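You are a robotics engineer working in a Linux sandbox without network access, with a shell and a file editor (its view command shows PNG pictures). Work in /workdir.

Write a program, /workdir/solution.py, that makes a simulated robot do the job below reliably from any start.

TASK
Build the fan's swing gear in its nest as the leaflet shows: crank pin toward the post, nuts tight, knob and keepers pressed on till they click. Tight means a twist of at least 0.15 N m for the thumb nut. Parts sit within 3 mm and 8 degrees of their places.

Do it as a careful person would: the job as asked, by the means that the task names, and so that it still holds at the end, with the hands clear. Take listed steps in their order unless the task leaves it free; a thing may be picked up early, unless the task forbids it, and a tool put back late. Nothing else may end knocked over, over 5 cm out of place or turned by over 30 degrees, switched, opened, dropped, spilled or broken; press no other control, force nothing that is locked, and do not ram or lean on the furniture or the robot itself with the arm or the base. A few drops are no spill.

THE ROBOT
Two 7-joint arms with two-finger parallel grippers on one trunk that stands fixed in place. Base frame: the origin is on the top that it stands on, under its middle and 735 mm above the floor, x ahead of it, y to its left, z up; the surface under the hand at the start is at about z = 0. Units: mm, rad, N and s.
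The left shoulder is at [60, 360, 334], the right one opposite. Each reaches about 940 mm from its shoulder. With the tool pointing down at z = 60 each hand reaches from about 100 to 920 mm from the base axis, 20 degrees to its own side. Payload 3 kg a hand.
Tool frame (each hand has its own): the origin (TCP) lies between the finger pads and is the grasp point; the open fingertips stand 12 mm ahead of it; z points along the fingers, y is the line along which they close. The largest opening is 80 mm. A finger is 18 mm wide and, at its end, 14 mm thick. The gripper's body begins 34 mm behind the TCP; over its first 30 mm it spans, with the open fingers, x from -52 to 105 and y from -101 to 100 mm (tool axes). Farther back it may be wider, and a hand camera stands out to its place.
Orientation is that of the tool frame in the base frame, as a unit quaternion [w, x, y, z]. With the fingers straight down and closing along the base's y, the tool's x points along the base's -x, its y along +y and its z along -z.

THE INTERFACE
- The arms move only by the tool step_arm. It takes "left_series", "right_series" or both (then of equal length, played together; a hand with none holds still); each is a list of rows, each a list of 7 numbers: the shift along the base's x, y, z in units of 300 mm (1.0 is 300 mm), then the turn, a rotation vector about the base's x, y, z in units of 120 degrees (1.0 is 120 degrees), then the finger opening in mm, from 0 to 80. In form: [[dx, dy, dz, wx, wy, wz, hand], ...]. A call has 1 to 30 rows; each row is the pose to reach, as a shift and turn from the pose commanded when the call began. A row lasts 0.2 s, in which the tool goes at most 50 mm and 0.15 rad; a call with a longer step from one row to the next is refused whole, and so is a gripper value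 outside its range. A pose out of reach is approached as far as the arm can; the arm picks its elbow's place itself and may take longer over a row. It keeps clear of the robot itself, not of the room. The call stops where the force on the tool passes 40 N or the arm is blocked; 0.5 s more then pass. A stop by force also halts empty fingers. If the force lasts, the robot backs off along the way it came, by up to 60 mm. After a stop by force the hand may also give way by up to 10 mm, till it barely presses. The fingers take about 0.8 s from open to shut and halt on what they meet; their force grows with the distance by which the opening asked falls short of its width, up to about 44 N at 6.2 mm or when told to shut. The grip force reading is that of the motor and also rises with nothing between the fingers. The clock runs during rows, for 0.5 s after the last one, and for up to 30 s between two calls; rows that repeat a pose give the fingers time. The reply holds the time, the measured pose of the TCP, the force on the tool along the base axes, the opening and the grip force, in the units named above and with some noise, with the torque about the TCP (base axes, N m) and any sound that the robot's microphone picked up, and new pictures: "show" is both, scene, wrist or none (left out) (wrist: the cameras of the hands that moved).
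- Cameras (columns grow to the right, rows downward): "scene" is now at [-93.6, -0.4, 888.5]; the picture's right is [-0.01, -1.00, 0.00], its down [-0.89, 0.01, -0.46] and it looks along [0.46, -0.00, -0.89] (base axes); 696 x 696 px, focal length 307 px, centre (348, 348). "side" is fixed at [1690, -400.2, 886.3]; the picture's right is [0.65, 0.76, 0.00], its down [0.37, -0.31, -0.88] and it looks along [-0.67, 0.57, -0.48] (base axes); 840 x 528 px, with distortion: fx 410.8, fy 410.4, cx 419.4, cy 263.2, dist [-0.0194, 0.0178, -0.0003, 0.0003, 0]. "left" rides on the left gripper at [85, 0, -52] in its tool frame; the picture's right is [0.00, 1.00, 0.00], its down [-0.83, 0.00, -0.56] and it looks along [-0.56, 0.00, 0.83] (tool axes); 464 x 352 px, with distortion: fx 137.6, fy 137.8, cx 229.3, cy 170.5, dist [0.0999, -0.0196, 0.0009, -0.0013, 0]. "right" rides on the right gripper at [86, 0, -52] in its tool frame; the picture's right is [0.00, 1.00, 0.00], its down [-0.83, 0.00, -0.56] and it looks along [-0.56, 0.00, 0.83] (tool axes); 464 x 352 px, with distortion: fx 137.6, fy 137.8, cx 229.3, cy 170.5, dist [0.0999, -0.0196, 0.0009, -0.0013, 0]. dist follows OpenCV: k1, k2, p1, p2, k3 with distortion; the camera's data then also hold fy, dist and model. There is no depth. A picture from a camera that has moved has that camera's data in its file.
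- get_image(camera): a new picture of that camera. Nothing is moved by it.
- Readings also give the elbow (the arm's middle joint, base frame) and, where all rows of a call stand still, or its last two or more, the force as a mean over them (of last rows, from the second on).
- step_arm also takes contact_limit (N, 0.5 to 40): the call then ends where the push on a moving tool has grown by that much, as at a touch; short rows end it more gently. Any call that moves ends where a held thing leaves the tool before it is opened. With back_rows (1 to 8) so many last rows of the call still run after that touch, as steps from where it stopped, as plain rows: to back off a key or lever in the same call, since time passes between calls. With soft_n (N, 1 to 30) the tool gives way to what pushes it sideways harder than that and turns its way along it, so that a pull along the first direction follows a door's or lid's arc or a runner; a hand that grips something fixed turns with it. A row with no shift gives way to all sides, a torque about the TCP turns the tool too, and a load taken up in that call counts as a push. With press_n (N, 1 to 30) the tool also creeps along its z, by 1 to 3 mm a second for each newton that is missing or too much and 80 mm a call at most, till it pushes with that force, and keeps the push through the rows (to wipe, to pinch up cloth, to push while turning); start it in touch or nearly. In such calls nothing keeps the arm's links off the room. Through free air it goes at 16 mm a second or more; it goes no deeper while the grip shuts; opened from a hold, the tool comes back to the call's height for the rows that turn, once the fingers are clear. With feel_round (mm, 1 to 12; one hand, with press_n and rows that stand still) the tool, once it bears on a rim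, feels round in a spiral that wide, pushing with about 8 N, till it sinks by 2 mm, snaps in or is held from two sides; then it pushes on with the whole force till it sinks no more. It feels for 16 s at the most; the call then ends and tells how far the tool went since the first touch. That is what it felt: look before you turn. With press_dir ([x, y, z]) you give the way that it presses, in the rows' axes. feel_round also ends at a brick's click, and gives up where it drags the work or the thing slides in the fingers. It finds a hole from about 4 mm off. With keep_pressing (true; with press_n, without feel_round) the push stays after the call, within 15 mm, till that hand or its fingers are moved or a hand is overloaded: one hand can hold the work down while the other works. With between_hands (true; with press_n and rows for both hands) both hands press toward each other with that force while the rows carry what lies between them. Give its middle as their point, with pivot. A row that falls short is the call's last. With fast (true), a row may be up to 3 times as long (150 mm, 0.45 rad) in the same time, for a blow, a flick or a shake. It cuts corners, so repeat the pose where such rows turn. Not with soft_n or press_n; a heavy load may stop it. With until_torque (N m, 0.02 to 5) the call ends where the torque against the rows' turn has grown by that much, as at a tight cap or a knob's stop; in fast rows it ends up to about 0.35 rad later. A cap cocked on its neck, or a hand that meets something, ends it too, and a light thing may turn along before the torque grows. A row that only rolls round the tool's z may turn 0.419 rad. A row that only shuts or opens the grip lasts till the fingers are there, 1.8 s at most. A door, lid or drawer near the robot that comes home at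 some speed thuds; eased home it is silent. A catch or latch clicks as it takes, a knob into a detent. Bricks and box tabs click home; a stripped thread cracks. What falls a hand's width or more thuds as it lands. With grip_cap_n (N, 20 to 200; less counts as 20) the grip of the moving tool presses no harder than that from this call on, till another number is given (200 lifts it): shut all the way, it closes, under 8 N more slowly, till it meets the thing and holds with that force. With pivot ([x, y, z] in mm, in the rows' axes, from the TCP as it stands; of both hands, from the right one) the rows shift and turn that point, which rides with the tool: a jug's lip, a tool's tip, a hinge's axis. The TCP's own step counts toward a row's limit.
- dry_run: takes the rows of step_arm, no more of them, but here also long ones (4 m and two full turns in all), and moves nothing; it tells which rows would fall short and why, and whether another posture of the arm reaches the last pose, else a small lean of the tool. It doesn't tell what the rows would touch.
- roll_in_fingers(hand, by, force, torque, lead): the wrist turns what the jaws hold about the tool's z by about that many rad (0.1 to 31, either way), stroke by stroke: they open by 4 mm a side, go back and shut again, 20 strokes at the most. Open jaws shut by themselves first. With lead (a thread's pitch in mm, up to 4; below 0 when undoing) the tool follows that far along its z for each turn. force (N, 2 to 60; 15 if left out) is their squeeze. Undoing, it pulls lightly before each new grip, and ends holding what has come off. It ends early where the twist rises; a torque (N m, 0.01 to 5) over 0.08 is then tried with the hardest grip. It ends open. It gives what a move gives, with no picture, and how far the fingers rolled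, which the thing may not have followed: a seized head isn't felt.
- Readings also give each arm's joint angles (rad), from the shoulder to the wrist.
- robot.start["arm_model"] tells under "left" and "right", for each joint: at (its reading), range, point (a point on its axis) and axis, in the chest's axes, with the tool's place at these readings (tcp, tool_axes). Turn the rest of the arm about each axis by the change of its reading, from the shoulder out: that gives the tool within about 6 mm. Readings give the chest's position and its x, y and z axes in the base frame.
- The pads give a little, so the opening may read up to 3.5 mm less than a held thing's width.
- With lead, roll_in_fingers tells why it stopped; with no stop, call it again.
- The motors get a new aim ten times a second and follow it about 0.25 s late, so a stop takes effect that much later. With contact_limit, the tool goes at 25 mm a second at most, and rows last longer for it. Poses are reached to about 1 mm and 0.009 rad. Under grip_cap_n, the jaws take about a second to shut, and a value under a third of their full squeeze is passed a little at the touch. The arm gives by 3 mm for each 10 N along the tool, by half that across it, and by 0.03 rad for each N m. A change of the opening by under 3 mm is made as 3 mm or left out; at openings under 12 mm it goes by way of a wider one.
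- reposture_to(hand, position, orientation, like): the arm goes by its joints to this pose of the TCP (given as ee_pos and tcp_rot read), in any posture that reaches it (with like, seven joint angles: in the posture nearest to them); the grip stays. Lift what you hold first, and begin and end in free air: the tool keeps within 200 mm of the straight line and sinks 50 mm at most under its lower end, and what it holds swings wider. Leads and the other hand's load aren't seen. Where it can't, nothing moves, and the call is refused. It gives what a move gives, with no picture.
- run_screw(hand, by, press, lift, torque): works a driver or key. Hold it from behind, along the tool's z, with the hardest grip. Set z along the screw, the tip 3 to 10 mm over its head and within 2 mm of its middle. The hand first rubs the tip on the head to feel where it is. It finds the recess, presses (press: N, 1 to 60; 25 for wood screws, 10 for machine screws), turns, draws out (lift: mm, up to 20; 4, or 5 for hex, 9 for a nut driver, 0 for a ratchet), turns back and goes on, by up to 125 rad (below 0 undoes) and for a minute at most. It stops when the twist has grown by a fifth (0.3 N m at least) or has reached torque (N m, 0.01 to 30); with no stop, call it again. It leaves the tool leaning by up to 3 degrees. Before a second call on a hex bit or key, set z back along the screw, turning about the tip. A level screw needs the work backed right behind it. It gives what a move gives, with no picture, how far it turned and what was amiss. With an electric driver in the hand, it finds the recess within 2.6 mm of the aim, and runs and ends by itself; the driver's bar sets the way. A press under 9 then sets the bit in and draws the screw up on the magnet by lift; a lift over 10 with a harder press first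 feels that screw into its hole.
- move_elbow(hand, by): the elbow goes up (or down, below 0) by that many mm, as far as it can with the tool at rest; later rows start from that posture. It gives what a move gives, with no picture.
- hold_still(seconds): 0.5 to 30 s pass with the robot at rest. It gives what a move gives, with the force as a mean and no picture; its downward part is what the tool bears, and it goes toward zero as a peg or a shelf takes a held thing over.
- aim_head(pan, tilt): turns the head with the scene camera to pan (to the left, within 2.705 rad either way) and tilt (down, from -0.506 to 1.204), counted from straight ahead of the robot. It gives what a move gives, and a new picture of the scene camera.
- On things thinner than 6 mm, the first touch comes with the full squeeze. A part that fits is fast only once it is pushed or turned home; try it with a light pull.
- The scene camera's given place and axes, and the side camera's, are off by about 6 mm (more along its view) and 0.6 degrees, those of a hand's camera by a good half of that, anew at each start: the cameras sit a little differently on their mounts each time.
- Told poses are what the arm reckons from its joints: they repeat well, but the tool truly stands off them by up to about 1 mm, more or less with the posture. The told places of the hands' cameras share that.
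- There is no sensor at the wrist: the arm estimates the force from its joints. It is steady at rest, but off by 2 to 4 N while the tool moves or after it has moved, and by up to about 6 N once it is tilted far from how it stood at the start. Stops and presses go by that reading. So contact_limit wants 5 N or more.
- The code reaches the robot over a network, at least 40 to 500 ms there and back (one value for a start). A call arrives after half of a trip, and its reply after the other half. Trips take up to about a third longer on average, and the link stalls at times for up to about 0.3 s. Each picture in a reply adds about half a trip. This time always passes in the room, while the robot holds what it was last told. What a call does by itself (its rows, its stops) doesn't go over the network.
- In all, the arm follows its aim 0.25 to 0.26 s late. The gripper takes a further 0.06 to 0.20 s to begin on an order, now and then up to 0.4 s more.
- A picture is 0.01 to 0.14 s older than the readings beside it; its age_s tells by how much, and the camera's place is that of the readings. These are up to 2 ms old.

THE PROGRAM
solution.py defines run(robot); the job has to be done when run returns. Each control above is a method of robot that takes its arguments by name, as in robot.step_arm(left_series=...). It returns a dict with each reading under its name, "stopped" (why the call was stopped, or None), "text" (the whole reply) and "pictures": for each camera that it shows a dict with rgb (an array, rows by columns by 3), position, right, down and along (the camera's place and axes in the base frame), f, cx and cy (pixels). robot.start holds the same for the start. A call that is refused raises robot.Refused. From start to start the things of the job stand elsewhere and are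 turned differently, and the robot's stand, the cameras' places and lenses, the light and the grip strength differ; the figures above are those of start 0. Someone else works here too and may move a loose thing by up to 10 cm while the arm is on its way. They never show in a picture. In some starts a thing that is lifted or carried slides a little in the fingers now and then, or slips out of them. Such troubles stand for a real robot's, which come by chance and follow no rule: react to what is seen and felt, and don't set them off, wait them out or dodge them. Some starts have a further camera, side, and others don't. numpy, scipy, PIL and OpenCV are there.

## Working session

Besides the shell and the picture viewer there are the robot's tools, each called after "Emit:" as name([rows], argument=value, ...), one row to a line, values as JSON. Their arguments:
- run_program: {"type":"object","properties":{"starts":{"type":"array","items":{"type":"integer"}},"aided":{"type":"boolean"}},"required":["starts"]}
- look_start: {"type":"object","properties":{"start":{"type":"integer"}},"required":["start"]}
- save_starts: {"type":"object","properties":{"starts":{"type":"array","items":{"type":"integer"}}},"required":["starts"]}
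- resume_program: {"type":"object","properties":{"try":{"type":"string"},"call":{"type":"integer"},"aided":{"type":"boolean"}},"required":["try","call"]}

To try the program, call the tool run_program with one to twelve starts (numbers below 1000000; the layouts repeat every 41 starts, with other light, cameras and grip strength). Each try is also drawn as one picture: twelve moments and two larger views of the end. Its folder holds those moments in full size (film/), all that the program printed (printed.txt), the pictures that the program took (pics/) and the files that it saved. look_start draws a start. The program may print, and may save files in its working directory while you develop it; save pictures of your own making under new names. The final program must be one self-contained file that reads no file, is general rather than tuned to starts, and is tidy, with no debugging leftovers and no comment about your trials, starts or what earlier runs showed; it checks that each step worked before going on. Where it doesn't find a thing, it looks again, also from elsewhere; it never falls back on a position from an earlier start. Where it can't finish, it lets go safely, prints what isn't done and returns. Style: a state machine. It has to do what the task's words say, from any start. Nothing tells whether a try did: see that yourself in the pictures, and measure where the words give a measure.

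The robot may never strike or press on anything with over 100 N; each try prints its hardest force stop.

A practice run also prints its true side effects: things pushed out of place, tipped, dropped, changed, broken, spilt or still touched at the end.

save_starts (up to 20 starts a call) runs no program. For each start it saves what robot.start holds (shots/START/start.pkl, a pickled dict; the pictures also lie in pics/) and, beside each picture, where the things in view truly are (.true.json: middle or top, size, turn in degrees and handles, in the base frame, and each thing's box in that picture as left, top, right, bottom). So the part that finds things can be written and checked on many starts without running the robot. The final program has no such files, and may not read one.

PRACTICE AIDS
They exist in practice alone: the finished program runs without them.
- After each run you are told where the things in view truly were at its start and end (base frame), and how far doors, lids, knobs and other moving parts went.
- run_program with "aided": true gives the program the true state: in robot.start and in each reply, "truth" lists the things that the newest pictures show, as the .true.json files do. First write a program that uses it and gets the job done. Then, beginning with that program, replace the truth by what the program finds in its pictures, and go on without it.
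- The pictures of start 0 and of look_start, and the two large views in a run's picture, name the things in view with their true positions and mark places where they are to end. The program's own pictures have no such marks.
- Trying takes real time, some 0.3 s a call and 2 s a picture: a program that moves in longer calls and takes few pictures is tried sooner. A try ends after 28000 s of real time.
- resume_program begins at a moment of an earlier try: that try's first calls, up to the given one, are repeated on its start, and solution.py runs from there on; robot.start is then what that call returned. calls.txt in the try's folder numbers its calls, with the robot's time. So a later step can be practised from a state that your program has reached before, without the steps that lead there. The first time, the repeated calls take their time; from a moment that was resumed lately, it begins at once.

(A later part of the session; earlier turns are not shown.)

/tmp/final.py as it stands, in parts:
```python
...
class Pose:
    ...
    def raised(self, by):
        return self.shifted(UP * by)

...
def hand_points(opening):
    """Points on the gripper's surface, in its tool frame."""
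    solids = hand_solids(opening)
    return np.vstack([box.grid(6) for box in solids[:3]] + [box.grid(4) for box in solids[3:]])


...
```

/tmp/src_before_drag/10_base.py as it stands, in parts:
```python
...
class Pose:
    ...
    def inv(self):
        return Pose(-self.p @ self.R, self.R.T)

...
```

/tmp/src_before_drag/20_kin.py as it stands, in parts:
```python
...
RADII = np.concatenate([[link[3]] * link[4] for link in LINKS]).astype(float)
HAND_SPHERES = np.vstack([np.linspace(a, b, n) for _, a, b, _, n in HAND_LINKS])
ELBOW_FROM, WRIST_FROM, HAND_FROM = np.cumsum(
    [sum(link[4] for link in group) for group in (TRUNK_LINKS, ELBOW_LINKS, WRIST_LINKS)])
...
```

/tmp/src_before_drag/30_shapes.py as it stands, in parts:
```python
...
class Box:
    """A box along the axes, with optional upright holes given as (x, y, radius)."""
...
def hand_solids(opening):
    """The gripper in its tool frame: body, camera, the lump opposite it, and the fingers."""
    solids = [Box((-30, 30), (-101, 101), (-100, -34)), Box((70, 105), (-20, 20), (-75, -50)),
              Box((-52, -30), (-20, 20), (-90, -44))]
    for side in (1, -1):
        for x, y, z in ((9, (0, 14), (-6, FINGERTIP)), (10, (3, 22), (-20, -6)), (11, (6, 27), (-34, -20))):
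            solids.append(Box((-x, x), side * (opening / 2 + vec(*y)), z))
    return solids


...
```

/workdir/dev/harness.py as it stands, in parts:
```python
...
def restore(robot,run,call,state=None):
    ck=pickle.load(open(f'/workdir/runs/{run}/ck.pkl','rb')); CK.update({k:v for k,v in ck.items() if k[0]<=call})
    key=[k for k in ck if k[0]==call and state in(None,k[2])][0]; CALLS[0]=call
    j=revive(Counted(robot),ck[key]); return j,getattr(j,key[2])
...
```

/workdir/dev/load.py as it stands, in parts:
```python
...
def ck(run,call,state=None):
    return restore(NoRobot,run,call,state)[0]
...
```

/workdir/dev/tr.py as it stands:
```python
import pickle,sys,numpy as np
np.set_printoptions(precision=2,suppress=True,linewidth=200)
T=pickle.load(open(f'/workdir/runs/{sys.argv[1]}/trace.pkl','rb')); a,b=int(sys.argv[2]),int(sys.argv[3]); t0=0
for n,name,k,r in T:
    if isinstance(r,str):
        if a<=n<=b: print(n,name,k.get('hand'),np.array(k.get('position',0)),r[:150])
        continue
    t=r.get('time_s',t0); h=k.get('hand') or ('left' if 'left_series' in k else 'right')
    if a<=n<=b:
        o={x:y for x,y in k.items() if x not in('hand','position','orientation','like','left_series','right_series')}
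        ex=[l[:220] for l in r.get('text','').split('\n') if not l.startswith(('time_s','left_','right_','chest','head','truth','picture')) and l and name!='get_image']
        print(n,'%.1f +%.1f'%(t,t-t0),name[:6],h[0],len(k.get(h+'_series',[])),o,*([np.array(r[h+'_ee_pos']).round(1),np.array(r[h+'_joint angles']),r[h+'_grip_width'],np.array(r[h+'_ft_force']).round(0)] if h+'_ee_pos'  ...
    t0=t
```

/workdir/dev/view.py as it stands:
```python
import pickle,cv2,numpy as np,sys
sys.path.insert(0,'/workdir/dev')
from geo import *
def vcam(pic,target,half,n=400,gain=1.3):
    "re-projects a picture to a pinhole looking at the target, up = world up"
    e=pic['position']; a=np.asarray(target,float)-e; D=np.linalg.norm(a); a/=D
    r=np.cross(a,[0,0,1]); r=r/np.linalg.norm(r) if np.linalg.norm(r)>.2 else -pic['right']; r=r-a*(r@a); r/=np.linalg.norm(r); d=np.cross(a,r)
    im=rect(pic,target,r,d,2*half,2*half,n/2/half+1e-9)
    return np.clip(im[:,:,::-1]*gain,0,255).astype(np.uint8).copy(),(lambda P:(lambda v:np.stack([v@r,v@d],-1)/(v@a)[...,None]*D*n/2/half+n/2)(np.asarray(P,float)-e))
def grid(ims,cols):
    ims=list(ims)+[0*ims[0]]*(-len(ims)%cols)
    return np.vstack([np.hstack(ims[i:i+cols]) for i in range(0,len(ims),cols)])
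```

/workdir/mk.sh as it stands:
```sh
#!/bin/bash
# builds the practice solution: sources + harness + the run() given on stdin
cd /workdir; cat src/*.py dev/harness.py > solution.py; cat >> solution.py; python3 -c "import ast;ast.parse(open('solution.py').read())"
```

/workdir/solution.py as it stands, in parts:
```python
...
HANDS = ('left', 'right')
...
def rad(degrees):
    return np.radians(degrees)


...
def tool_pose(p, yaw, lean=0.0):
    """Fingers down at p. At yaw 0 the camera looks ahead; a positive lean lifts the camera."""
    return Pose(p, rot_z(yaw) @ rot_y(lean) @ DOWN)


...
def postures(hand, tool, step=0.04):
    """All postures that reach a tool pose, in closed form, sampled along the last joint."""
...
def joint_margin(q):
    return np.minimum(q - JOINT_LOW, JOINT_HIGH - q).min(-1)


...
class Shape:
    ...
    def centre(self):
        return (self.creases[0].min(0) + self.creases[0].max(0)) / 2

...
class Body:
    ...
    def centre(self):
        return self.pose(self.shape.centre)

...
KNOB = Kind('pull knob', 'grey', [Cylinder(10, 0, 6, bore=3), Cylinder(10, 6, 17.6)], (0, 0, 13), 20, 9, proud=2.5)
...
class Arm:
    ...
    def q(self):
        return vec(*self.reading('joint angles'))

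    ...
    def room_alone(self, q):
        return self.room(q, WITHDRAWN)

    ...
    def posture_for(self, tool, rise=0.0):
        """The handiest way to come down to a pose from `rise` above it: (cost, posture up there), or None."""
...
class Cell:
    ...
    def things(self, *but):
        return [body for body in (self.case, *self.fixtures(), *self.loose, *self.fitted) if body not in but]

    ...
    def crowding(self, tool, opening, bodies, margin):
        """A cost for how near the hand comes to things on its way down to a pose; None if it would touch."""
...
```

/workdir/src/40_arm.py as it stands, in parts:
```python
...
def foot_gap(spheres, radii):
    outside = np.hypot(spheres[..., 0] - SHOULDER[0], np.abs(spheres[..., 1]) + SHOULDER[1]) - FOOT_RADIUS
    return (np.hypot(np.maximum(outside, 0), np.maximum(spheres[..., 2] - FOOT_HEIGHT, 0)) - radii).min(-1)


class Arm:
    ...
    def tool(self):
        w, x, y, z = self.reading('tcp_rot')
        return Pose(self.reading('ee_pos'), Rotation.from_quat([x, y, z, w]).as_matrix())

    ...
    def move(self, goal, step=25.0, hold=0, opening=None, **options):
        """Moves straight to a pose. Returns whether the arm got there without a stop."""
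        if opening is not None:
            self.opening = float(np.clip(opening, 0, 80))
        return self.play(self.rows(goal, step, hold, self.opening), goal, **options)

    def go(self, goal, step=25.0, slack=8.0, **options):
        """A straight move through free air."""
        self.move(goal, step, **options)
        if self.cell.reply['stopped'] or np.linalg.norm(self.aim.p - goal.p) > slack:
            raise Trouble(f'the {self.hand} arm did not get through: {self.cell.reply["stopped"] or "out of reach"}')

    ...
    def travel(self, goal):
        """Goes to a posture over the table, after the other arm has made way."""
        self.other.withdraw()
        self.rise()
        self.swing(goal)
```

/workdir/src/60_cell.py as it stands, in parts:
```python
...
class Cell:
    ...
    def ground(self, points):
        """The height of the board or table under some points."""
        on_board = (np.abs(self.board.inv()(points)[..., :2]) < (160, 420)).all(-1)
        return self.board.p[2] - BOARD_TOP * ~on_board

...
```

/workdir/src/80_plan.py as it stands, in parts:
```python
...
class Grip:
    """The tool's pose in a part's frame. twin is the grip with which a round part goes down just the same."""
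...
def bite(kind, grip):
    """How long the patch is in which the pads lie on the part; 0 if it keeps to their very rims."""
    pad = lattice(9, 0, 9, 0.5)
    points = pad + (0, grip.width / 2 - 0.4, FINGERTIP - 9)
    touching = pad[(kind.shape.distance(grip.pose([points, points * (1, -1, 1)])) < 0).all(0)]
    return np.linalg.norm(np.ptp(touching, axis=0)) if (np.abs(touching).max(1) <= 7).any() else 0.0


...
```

View /workdir/runs/036_start27/film.png

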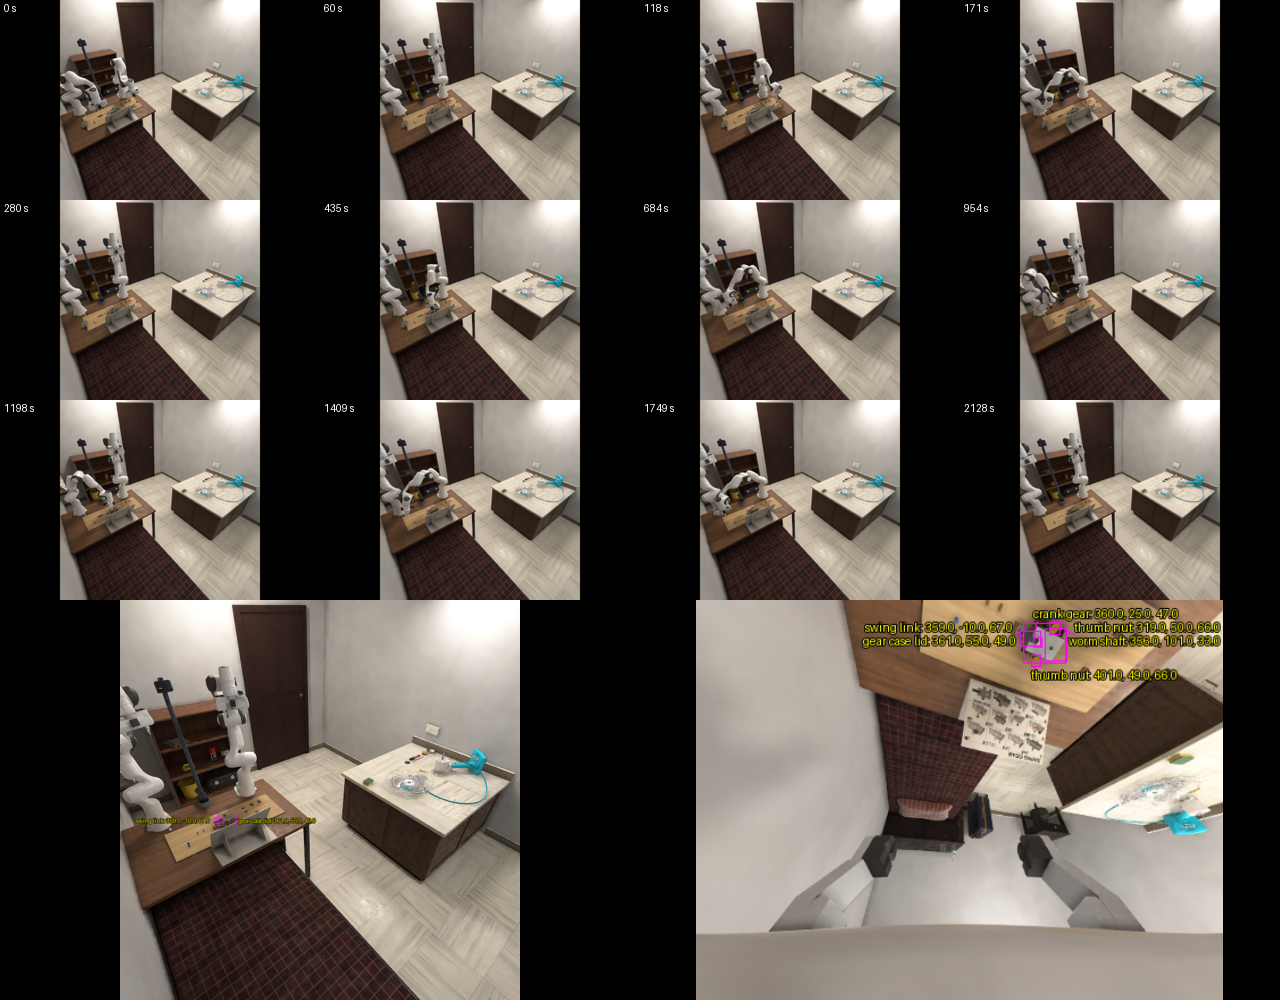

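```bash
cd /workdir; cat > /tmp/k2.py <<'E'
exec(open('/workdir/dev/load.py').read())
j=ck('036_start27',523,'choose'); c=j.cell; part=[p for p in c.loose if p.kind is KNOB][0]
for yaw,lean,dx,z in [(180,-25,16,19),(182,-22.5,17,18),(182,-30,8,23),(185,-25,14,19),(190,-25,14,20),(0,50,9,24),(0,45,17,17)]:
    t=tool_pose((part.centre[0]+dx,part.centre[1],z),rad(yaw),rad(lean))
    for h in HANDS:
        a=c.arms[h]; q=postures(h,t,0.04); q=q[(joint_margin(q)>0.0)]
        if not len(q): print(yaw,lean,h,'no ik'); continue
        r=a.room_alone(q); ok=(joint_margin(q) > 0.04) & (q[:, 3] > 0.65) & (np.abs(q[:, 2]) < 1.7)
        f=a.posture_for(t,90)
        print(yaw,lean,h,len(q),ok.sum(),'room',r.max().round(1),r[ok].max().round(1) if ok.any() else None,q[r.argmax()],f and f[0],c.crowding(t,26,c.things(),0))
E
python3 /tmp/k2.py; grep -n "lump" runs/007_start1/solution.py; ls /tmp/*.py | wc -l; grep -l "dry_run" runs/*/solution.py
```

```text
180 -25 left 47 27 room -7.6 -7.6 [-2.38 -1.14 -2.43  1.42 -0.3   0.91 -1.77] None 0.8803132335581743
180 -25 right 72 36 room -1.5 -1.5 [-2.63 -0.6   2.65  2.7  -2.44 -0.45 -0.69] None 0.8803132335581743
182 -22.5 left 49 28 room -8.9 -8.9 [ 0.63  1.25  0.9   1.43 -0.61  0.95 -1.57] None 1.259114548317725
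182 -22.5 right 82 44 room -3.0 -3.0 [-0.44  0.65  0.79  2.77  2.26 -0.44  1.19] None 1.259114548317725
182 -30 left 46 26 room -10.5 -10.5 [-2.53 -1.29 -2.2   1.41 -0.51  0.98 -1.65] None 0.8123610356548078
182 -30 right 51 21 room -4.2 -4.2 [-0.34  0.69  0.61  2.65  2.58 -0.51  0.79] None 0.8123610356548078
185 -25 left 50 28 room -9.2 -9.2 [-2.08 -0.97 -2.83  1.47  0.23  0.84 -1.97] None 1.1035888087078798
185 -25 right 70 37 room -3.2 -3.2 [-0.22  0.61  0.53  2.68  2.61 -0.41  0.75] None 1.1035888087078798
190 -25 left 54 31 room -9.1 -9.1 [-2.52 -1.21 -2.27  1.49 -0.52  0.84 -1.49] None None
190 -25 right 68 36 room -3.0 -3.0 [ 0.61  0.6  -0.5   2.69 -2.51 -0.44 -0.69] None None
0 50 left 38 20 room -12.4 -12.4 [-2.65 -1.7  -1.81  1.17 -0.69  1.31  1.43] None None
0 50 right 95 50 room -6.2 -6.2 [ 0.75  0.34 -0.45  2.9   0.45  0.87 -0.21] None None
0 45 left 44 22 room -12.5 -12.5 [-2.56 -1.46 -2.11  1.22 -0.38  1.17  1.31] None None
0 45 right 90 49 room -7.2 -7.2 [ 0.71  0.32 -0.41  2.93  0.46  0.76 -0.21] None None
282:    """The gripper in its tool frame: body, camera, the lump opposite it, and the fingers."""
69
runs/004_start0/solution.py
runs/006_start1/solution.py
runs/007_start1/solution.py
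runs/008_start1/solution.py
runs/009_start2/solution.py
runs/010_start2/solution.py
runs/011_start2/solution.py
runs/012_start2/solution.py
runs/013_start2/solution.py
runs/014_start2/solution.py
runs/015_start2/solution.py
runs/016_start1/solution.py
runs/016_start15/solution.py
runs/016_start3/solution.py
runs/016_start9/solution.py
runs/017_start0/solution.py
runs/017_start1/solution.py
runs/017_start10/solution.py
runs/017_start4/solution.py
runs/017_start5/solution.py
runs/017_start6/solution.py
runs/017_start7/solution.py
runs/017_start8/solution.py
runs/018_start1/solution.py
runs/019_start1/solution.py
runs/020_start0/solution.py
runs/020_start1/solution.py
runs/020_start12/solution.py
runs/020_start13/solution.py
runs/020_start15/solution.py
runs/020_start3/solution.py
runs/020_start4/solution.py
runs/020_start5/solution.py
runs/020_start6/solution.py
runs/020_start9/solution.py
runs/030_start0/solution.py
```

```bash
cd /workdir; python3 dev/tr.py 036_start27 573 577 | cut -c1-420
./mk.sh <<'E'
def run(robot):
    j,state=restore(robot,'036_start27',523,'choose'); c=j.cell
    for yaw,lean in [(-90,0),(-90,50),(-90,55),(-90,60),(-90,68),(-90,75),(90,-30),(90,-35),(90,-42),(90,-50)]:
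        t=tool_pose(c.board((100,420+16*(lean!=0)-40*(lean==0),60)),rad(yaw),rad(lean)); a=c.arms['left']
        f=a.posture_for(t,70)
        if not f: print(yaw,lean,'no posture'); continue
        c.travel('left',f[1]); a.go(t,opening=20)
        pts=t(hand_points(20)); d=(pts[:,2]-c.ground(pts)); gap=d.min(); low=t.inv()(pts[d.argmin()])
        a.go(t.raised(-gap+5),hold=1)
        a.move(t.raised(-gap-20),1,hold=1,contact_limit=6)
        print(yaw,lean,'model touch at',low.round(),'deeper by',round(t.p[2]-gap-a.tool.p[2],1),'tcp over board',round(a.tool.p[2]-c.board.p[2],1),a.force,str(c.reply['stopped'])[:30])
        a.go(t)
E
```

```text
573 1444.0 +4.4 step_a r 8 {'contact_limit': 14} [ 182.8 -318.9   45.4] [0.08 0.19 0.08 2.94 0.15 0.89 0.03] 0.0 [ 2. -1.  2.] right joints allow a turn about the tool's z of: [0.698, 0.0]
574 1445.6 +1.6 step_a r 16 {'contact_limit': 5} [ 182.8 -319.1   44.4] [0.08 0.2  0.08 2.94 0.15 0.88 0.03] 0.0 [ 2. -1.  2.] right hand out of reach, approached as far as the arm can: row 5 (row 5: the arm would meet the robot's body; short by 4.0 mm and 0.0 rad) right joints allow a turn about the tool's z of: [0.698, 0.0]
575 1446.4 +0.8 step_a r 1 {} [ 182.8 -319.1   44.4] [0.08 0.2  0.08 2.94 0.15 0.88 0.03] 0.0 [ 2. -1.  2.] right joints allow a turn about the tool's z of: [0.698, 0.0]
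576 1449.2 +2.8 step_a r 11 {'contact_limit': 16} [ 201.5 -283.8   44.1] [0.12 0.23 0.15 2.86 0.23 0.92 0.07] 0.0 [-0. -1. -1.] right joints allow a turn about the tool's z of: [2.094, -4.712]
577 1450.4 +1.2 step_a r 3 {} [ 200.8 -284.   114.9] [ 0.12 -0.08  0.16  2.91  0.24  1.18  0.08] 0.0 [ 1.  1. -1.] right joints allow a turn about the tool's z of: [1.92, -3.665]
```

Emit:
resume_program(try="036_start27", call=523, aided=true)

```text
start 27: the program ran to its end; ended at 1350 s after 61 calls; force stops 0; side effects: none; picture: runs/037_start27/film.png
truly, at the start (base frame, mm): worm shaft middle [294.0, 220.0, 26.0], turned -90.0 degrees; idler gear middle [378.0, 452.0, 23.0], turned 21.0 degrees; crank gear middle [451.0, 379.0, 44.0], turned 133.0 degrees; worm gear middle [391.0, 233.0, 20.0], turned 14.0 degrees; gear case lid middle [379.0, -376.0, 22.0], turned -14.0 degrees; swing link middle [335.0, -150.0, 23.0], turned -90.0 degrees; link keeper middle [431.0, -260.0, 18.0], turned -35.0 degrees; swing gear leaflet middle [634.0, 63.0, 133.0], turned -89.0 degrees; gear case middle [360.0, 32.0, 45.0], turned -90.0 degrees; swing gear board middle [360.0, 50.0, 14.0], turned -90.0 degrees
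truly, at the end (base frame, mm): worm shaft middle [355.0, 101.0, 33.0], turned -91.0 degrees; clutch spindle middle [360.0, 81.0, 47.0], turned -59.0 degrees; idler gear middle [360.0, 56.0, 35.0], turned 21.0 degrees; crank gear middle [360.0, 25.0, 47.0], turned -90.0 degrees; gear case lid middle [361.0, 55.0, 49.0], turned -91.0 degrees; swing link middle [360.0, -10.0, 67.0], turned -90.0 degrees; thumb nut middle [401.0, 49.0, 66.0], turned -54.0 degrees; thumb nut middle [319.0, 50.0, 66.0], turned 122.0 degrees; pull knob middle [172.0, -321.0, 10.0], turned 92.0 degrees
-90 0 model touch at [-9. 10. 12.] deeper by -0.5 tcp over board 12.5 [1.6 0.3 0.6] stopped in row 9 (left hand): 
-90 50 model touch at [-52. -20. -44.] deeper by 1.1 tcp over board 10.5 [ 2.  -0.9  5.1] stopped in row 9 (left hand): 
-90 55 model touch at [-52. -20. -44.] deeper by 1.1 tcp over board 16.3 [3.2 0.4 2.4] stopped in row 9 (left hand): 
-90 60 model touch at [-52. -20. -44.] deeper by 0.5 tcp over board 22.6 [3.7 0.2 2.7] stopped in row 8 (left hand): 
-90 68 model touch at [-52. -20. -44.] deeper by 0.4 tcp over board 31.4 [ 4.7 -0.8  2.5] stopped in row 8 (left hand): 
-90 75 model touch at [-52. -20. -44.] deeper by 0.2 tcp over board 38.7 [ 3.9 -0.4  3.2] stopped in row 8 (left hand): 
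90 -30 model touch at [105. -20. -50.] deeper by 4.7 tcp over board 4.5 [1.9 1.2 1.9] stopped in row 13 (left hand):
90 -35 model touch at [105. -20. -50.] deeper by 5.6 tcp over board 13.7 [ 3.6 -1.   4.2] stopped in row 14 (left hand):
90 -42 model touch at [105. -20. -50.] deeper by 6.0 tcp over board 27.1 [ 4.3 -0.2  2.9] stopped in row 14 (left hand):
90 -50 model touch at [105. -20. -50.] deeper by 7.5 tcp over board 40.8 [ 1.8 -0.3  5.1] stopped in row 16 (left hand):
```

```bash
cd /workdir; python3 - <<'E'
p='src/30_shapes.py'; s=open(p).read()
a='''    solids = [Box((-30, 30), (-101, 101), (-100, -34)), Box((70, 105), (-20, 20), (-75, -50)),
              Box((-52, -30), (-20, 20), (-90, -44))]
'''
assert a in s
s=s.replace(a,'''    solids = [Box((-30, 30), (-101, 101), (-100, -34)), Box((70, 98), (-20, 20), (-75, -51)),
              Box((-52, -30), (-20, 20), (-90, -44))]
''')
open(p,'w').write(s)
E
cat > /tmp/k3.py <<'E'
exec(open('/workdir/dev/load.py').read())
j=ck('036_start27',523,'choose'); c=j.cell; part=[p for p in c.loose if p.kind is KNOB][0]
for lean in (-25,-27.5,-30,-32.5,-35):
  for yaw in (182,190,198):
    best=None
    for dx in np.arange(4,22,1.):
        for z in np.arange(13,28,1.):
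            t=tool_pose((part.centre[0]+dx,part.centre[1],z),rad(yaw),rad(lean))
            t0=tool_pose(t.p,rad(182),rad(lean))
            fg=foot_gap(t(HAND_SPHERES),RADII[HAND_FROM:])
            if best and fg<best[0]: continue
            b=bite(KNOB,Grip(part.pose.inv()@t0,20,0))
            if b<4 or c.crowding(t,26,c.things(),0) is None: continue
            best=(fg,dx,z,b,t)
    if best is None: print(lean,yaw,None); continue
    out=[]
    for h in HANDS:
        a=c.arms[h]; q=postures(h,best[4],0.04); q=q[(joint_margin(q) > 0.04) & (q[:, 3] > 0.65) & (np.abs(q[:, 2]) < 1.7)]
        f=a.posture_for(best[4],85); out.append((h,len(q) and a.room_alone(q).max().round(1),f and round(f[0],1)))
    print(lean,yaw,np.round(best[:4],1),out,flush=True)
E
timeout 550 python3 /tmp/k3.py; grep -n "105" src/*.py | cut -c1-140
```

```text
-25 182 [-5.3 12.  20.   4.9] [('left', np.float64(-11.4), None), ('right', np.float64(-5.3), None)]
-25 190 [-5.9 11.  21.   4.9] [('left', np.float64(-12.1), None), ('right', np.float64(-5.9), None)]
-25 198 None
-27.5 182 [-2.8 12.  20.   4.5] [('left', np.float64(-8.9), None), ('right', np.float64(-2.8), None)]
-27.5 190 [-3.4 11.  21.   4.5] [('left', np.float64(-9.5), None), ('right', np.float64(-3.4), None)]
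-27.5 198 None
-30 182 [-0.4 12.  20.   4. ] [('left', np.float64(-6.3), None), ('right', np.float64(-0.4), None)]
-30 190 [-0.9 11.  21.   4.9] [('left', np.float64(-7.0), None), ('right', np.float64(-0.9), None)]
-30 198 None
-32.5 182 [-0.9  9.  23.   4.9] [('left', np.float64(-7.1), None), ('right', np.float64(-0.9), None)]
-32.5 190 [-0.3  9.  23.   4.9] [('left', np.float64(-6.5), None), ('right', np.float64(-0.3), None)]
-32.5 198 None
-35 182 None
-35 190 None
-35 198 None
src/20_kin.py:8:JOINT_LOW = vec(-2.862, -1.728, -2.862, 0.105, -2.862, -0.576, -3.648)
```

```bash
cd /workdir; ls; cat final.sh; cat mk.sh; wc -l src/*.py; ls runs | tail -20
```

```text
dev
dump.py
final.sh
head.txt
mk.sh
pics
pr.sh
runs
shots
solution.py
src
start0
#!/bin/bash
# builds the final solution: no harness, no DEV lines
cd /workdir; { cat head.txt; cat src/*.py | grep -v '#DEV'; printf '\n\ndef run(robot):\n    Job(robot).run()\n'; } > ${1:-solution.py}
python3 -c "import ast;ast.parse(open('${1:-solution.py}').read())"; grep -n '.\{121,\}\|dev(\|true(' ${1:-solution.py}; wc ${1:-solution.py}
#!/bin/bash
# builds the practice solution: sources + harness + the run() given on stdin
cd /workdir; cat src/*.py dev/harness.py > solution.py; cat >> solution.py; python3 -c "import ast;ast.parse(open('solution.py').read())"
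   129 src/10_base.py
   115 src/20_kin.py
   203 src/30_shapes.py
   108 src/35_parts.py
   278 src/40_arm.py
   238 src/50_vision.py
   205 src/60_cell.py
   207 src/70_find.py
   108 src/75_scout.py
   337 src/80_plan.py
   468 src/90_job.py
  2396 total
032_start91
032_start94
032_start95
032_start97
032_start98
032_start99
033_start97
034_start97
035_start97
036_start20
036_start21
036_start22
036_start23
036_start24
036_start25
036_start26
036_start27
036_start28
036_start29
037_start27
```

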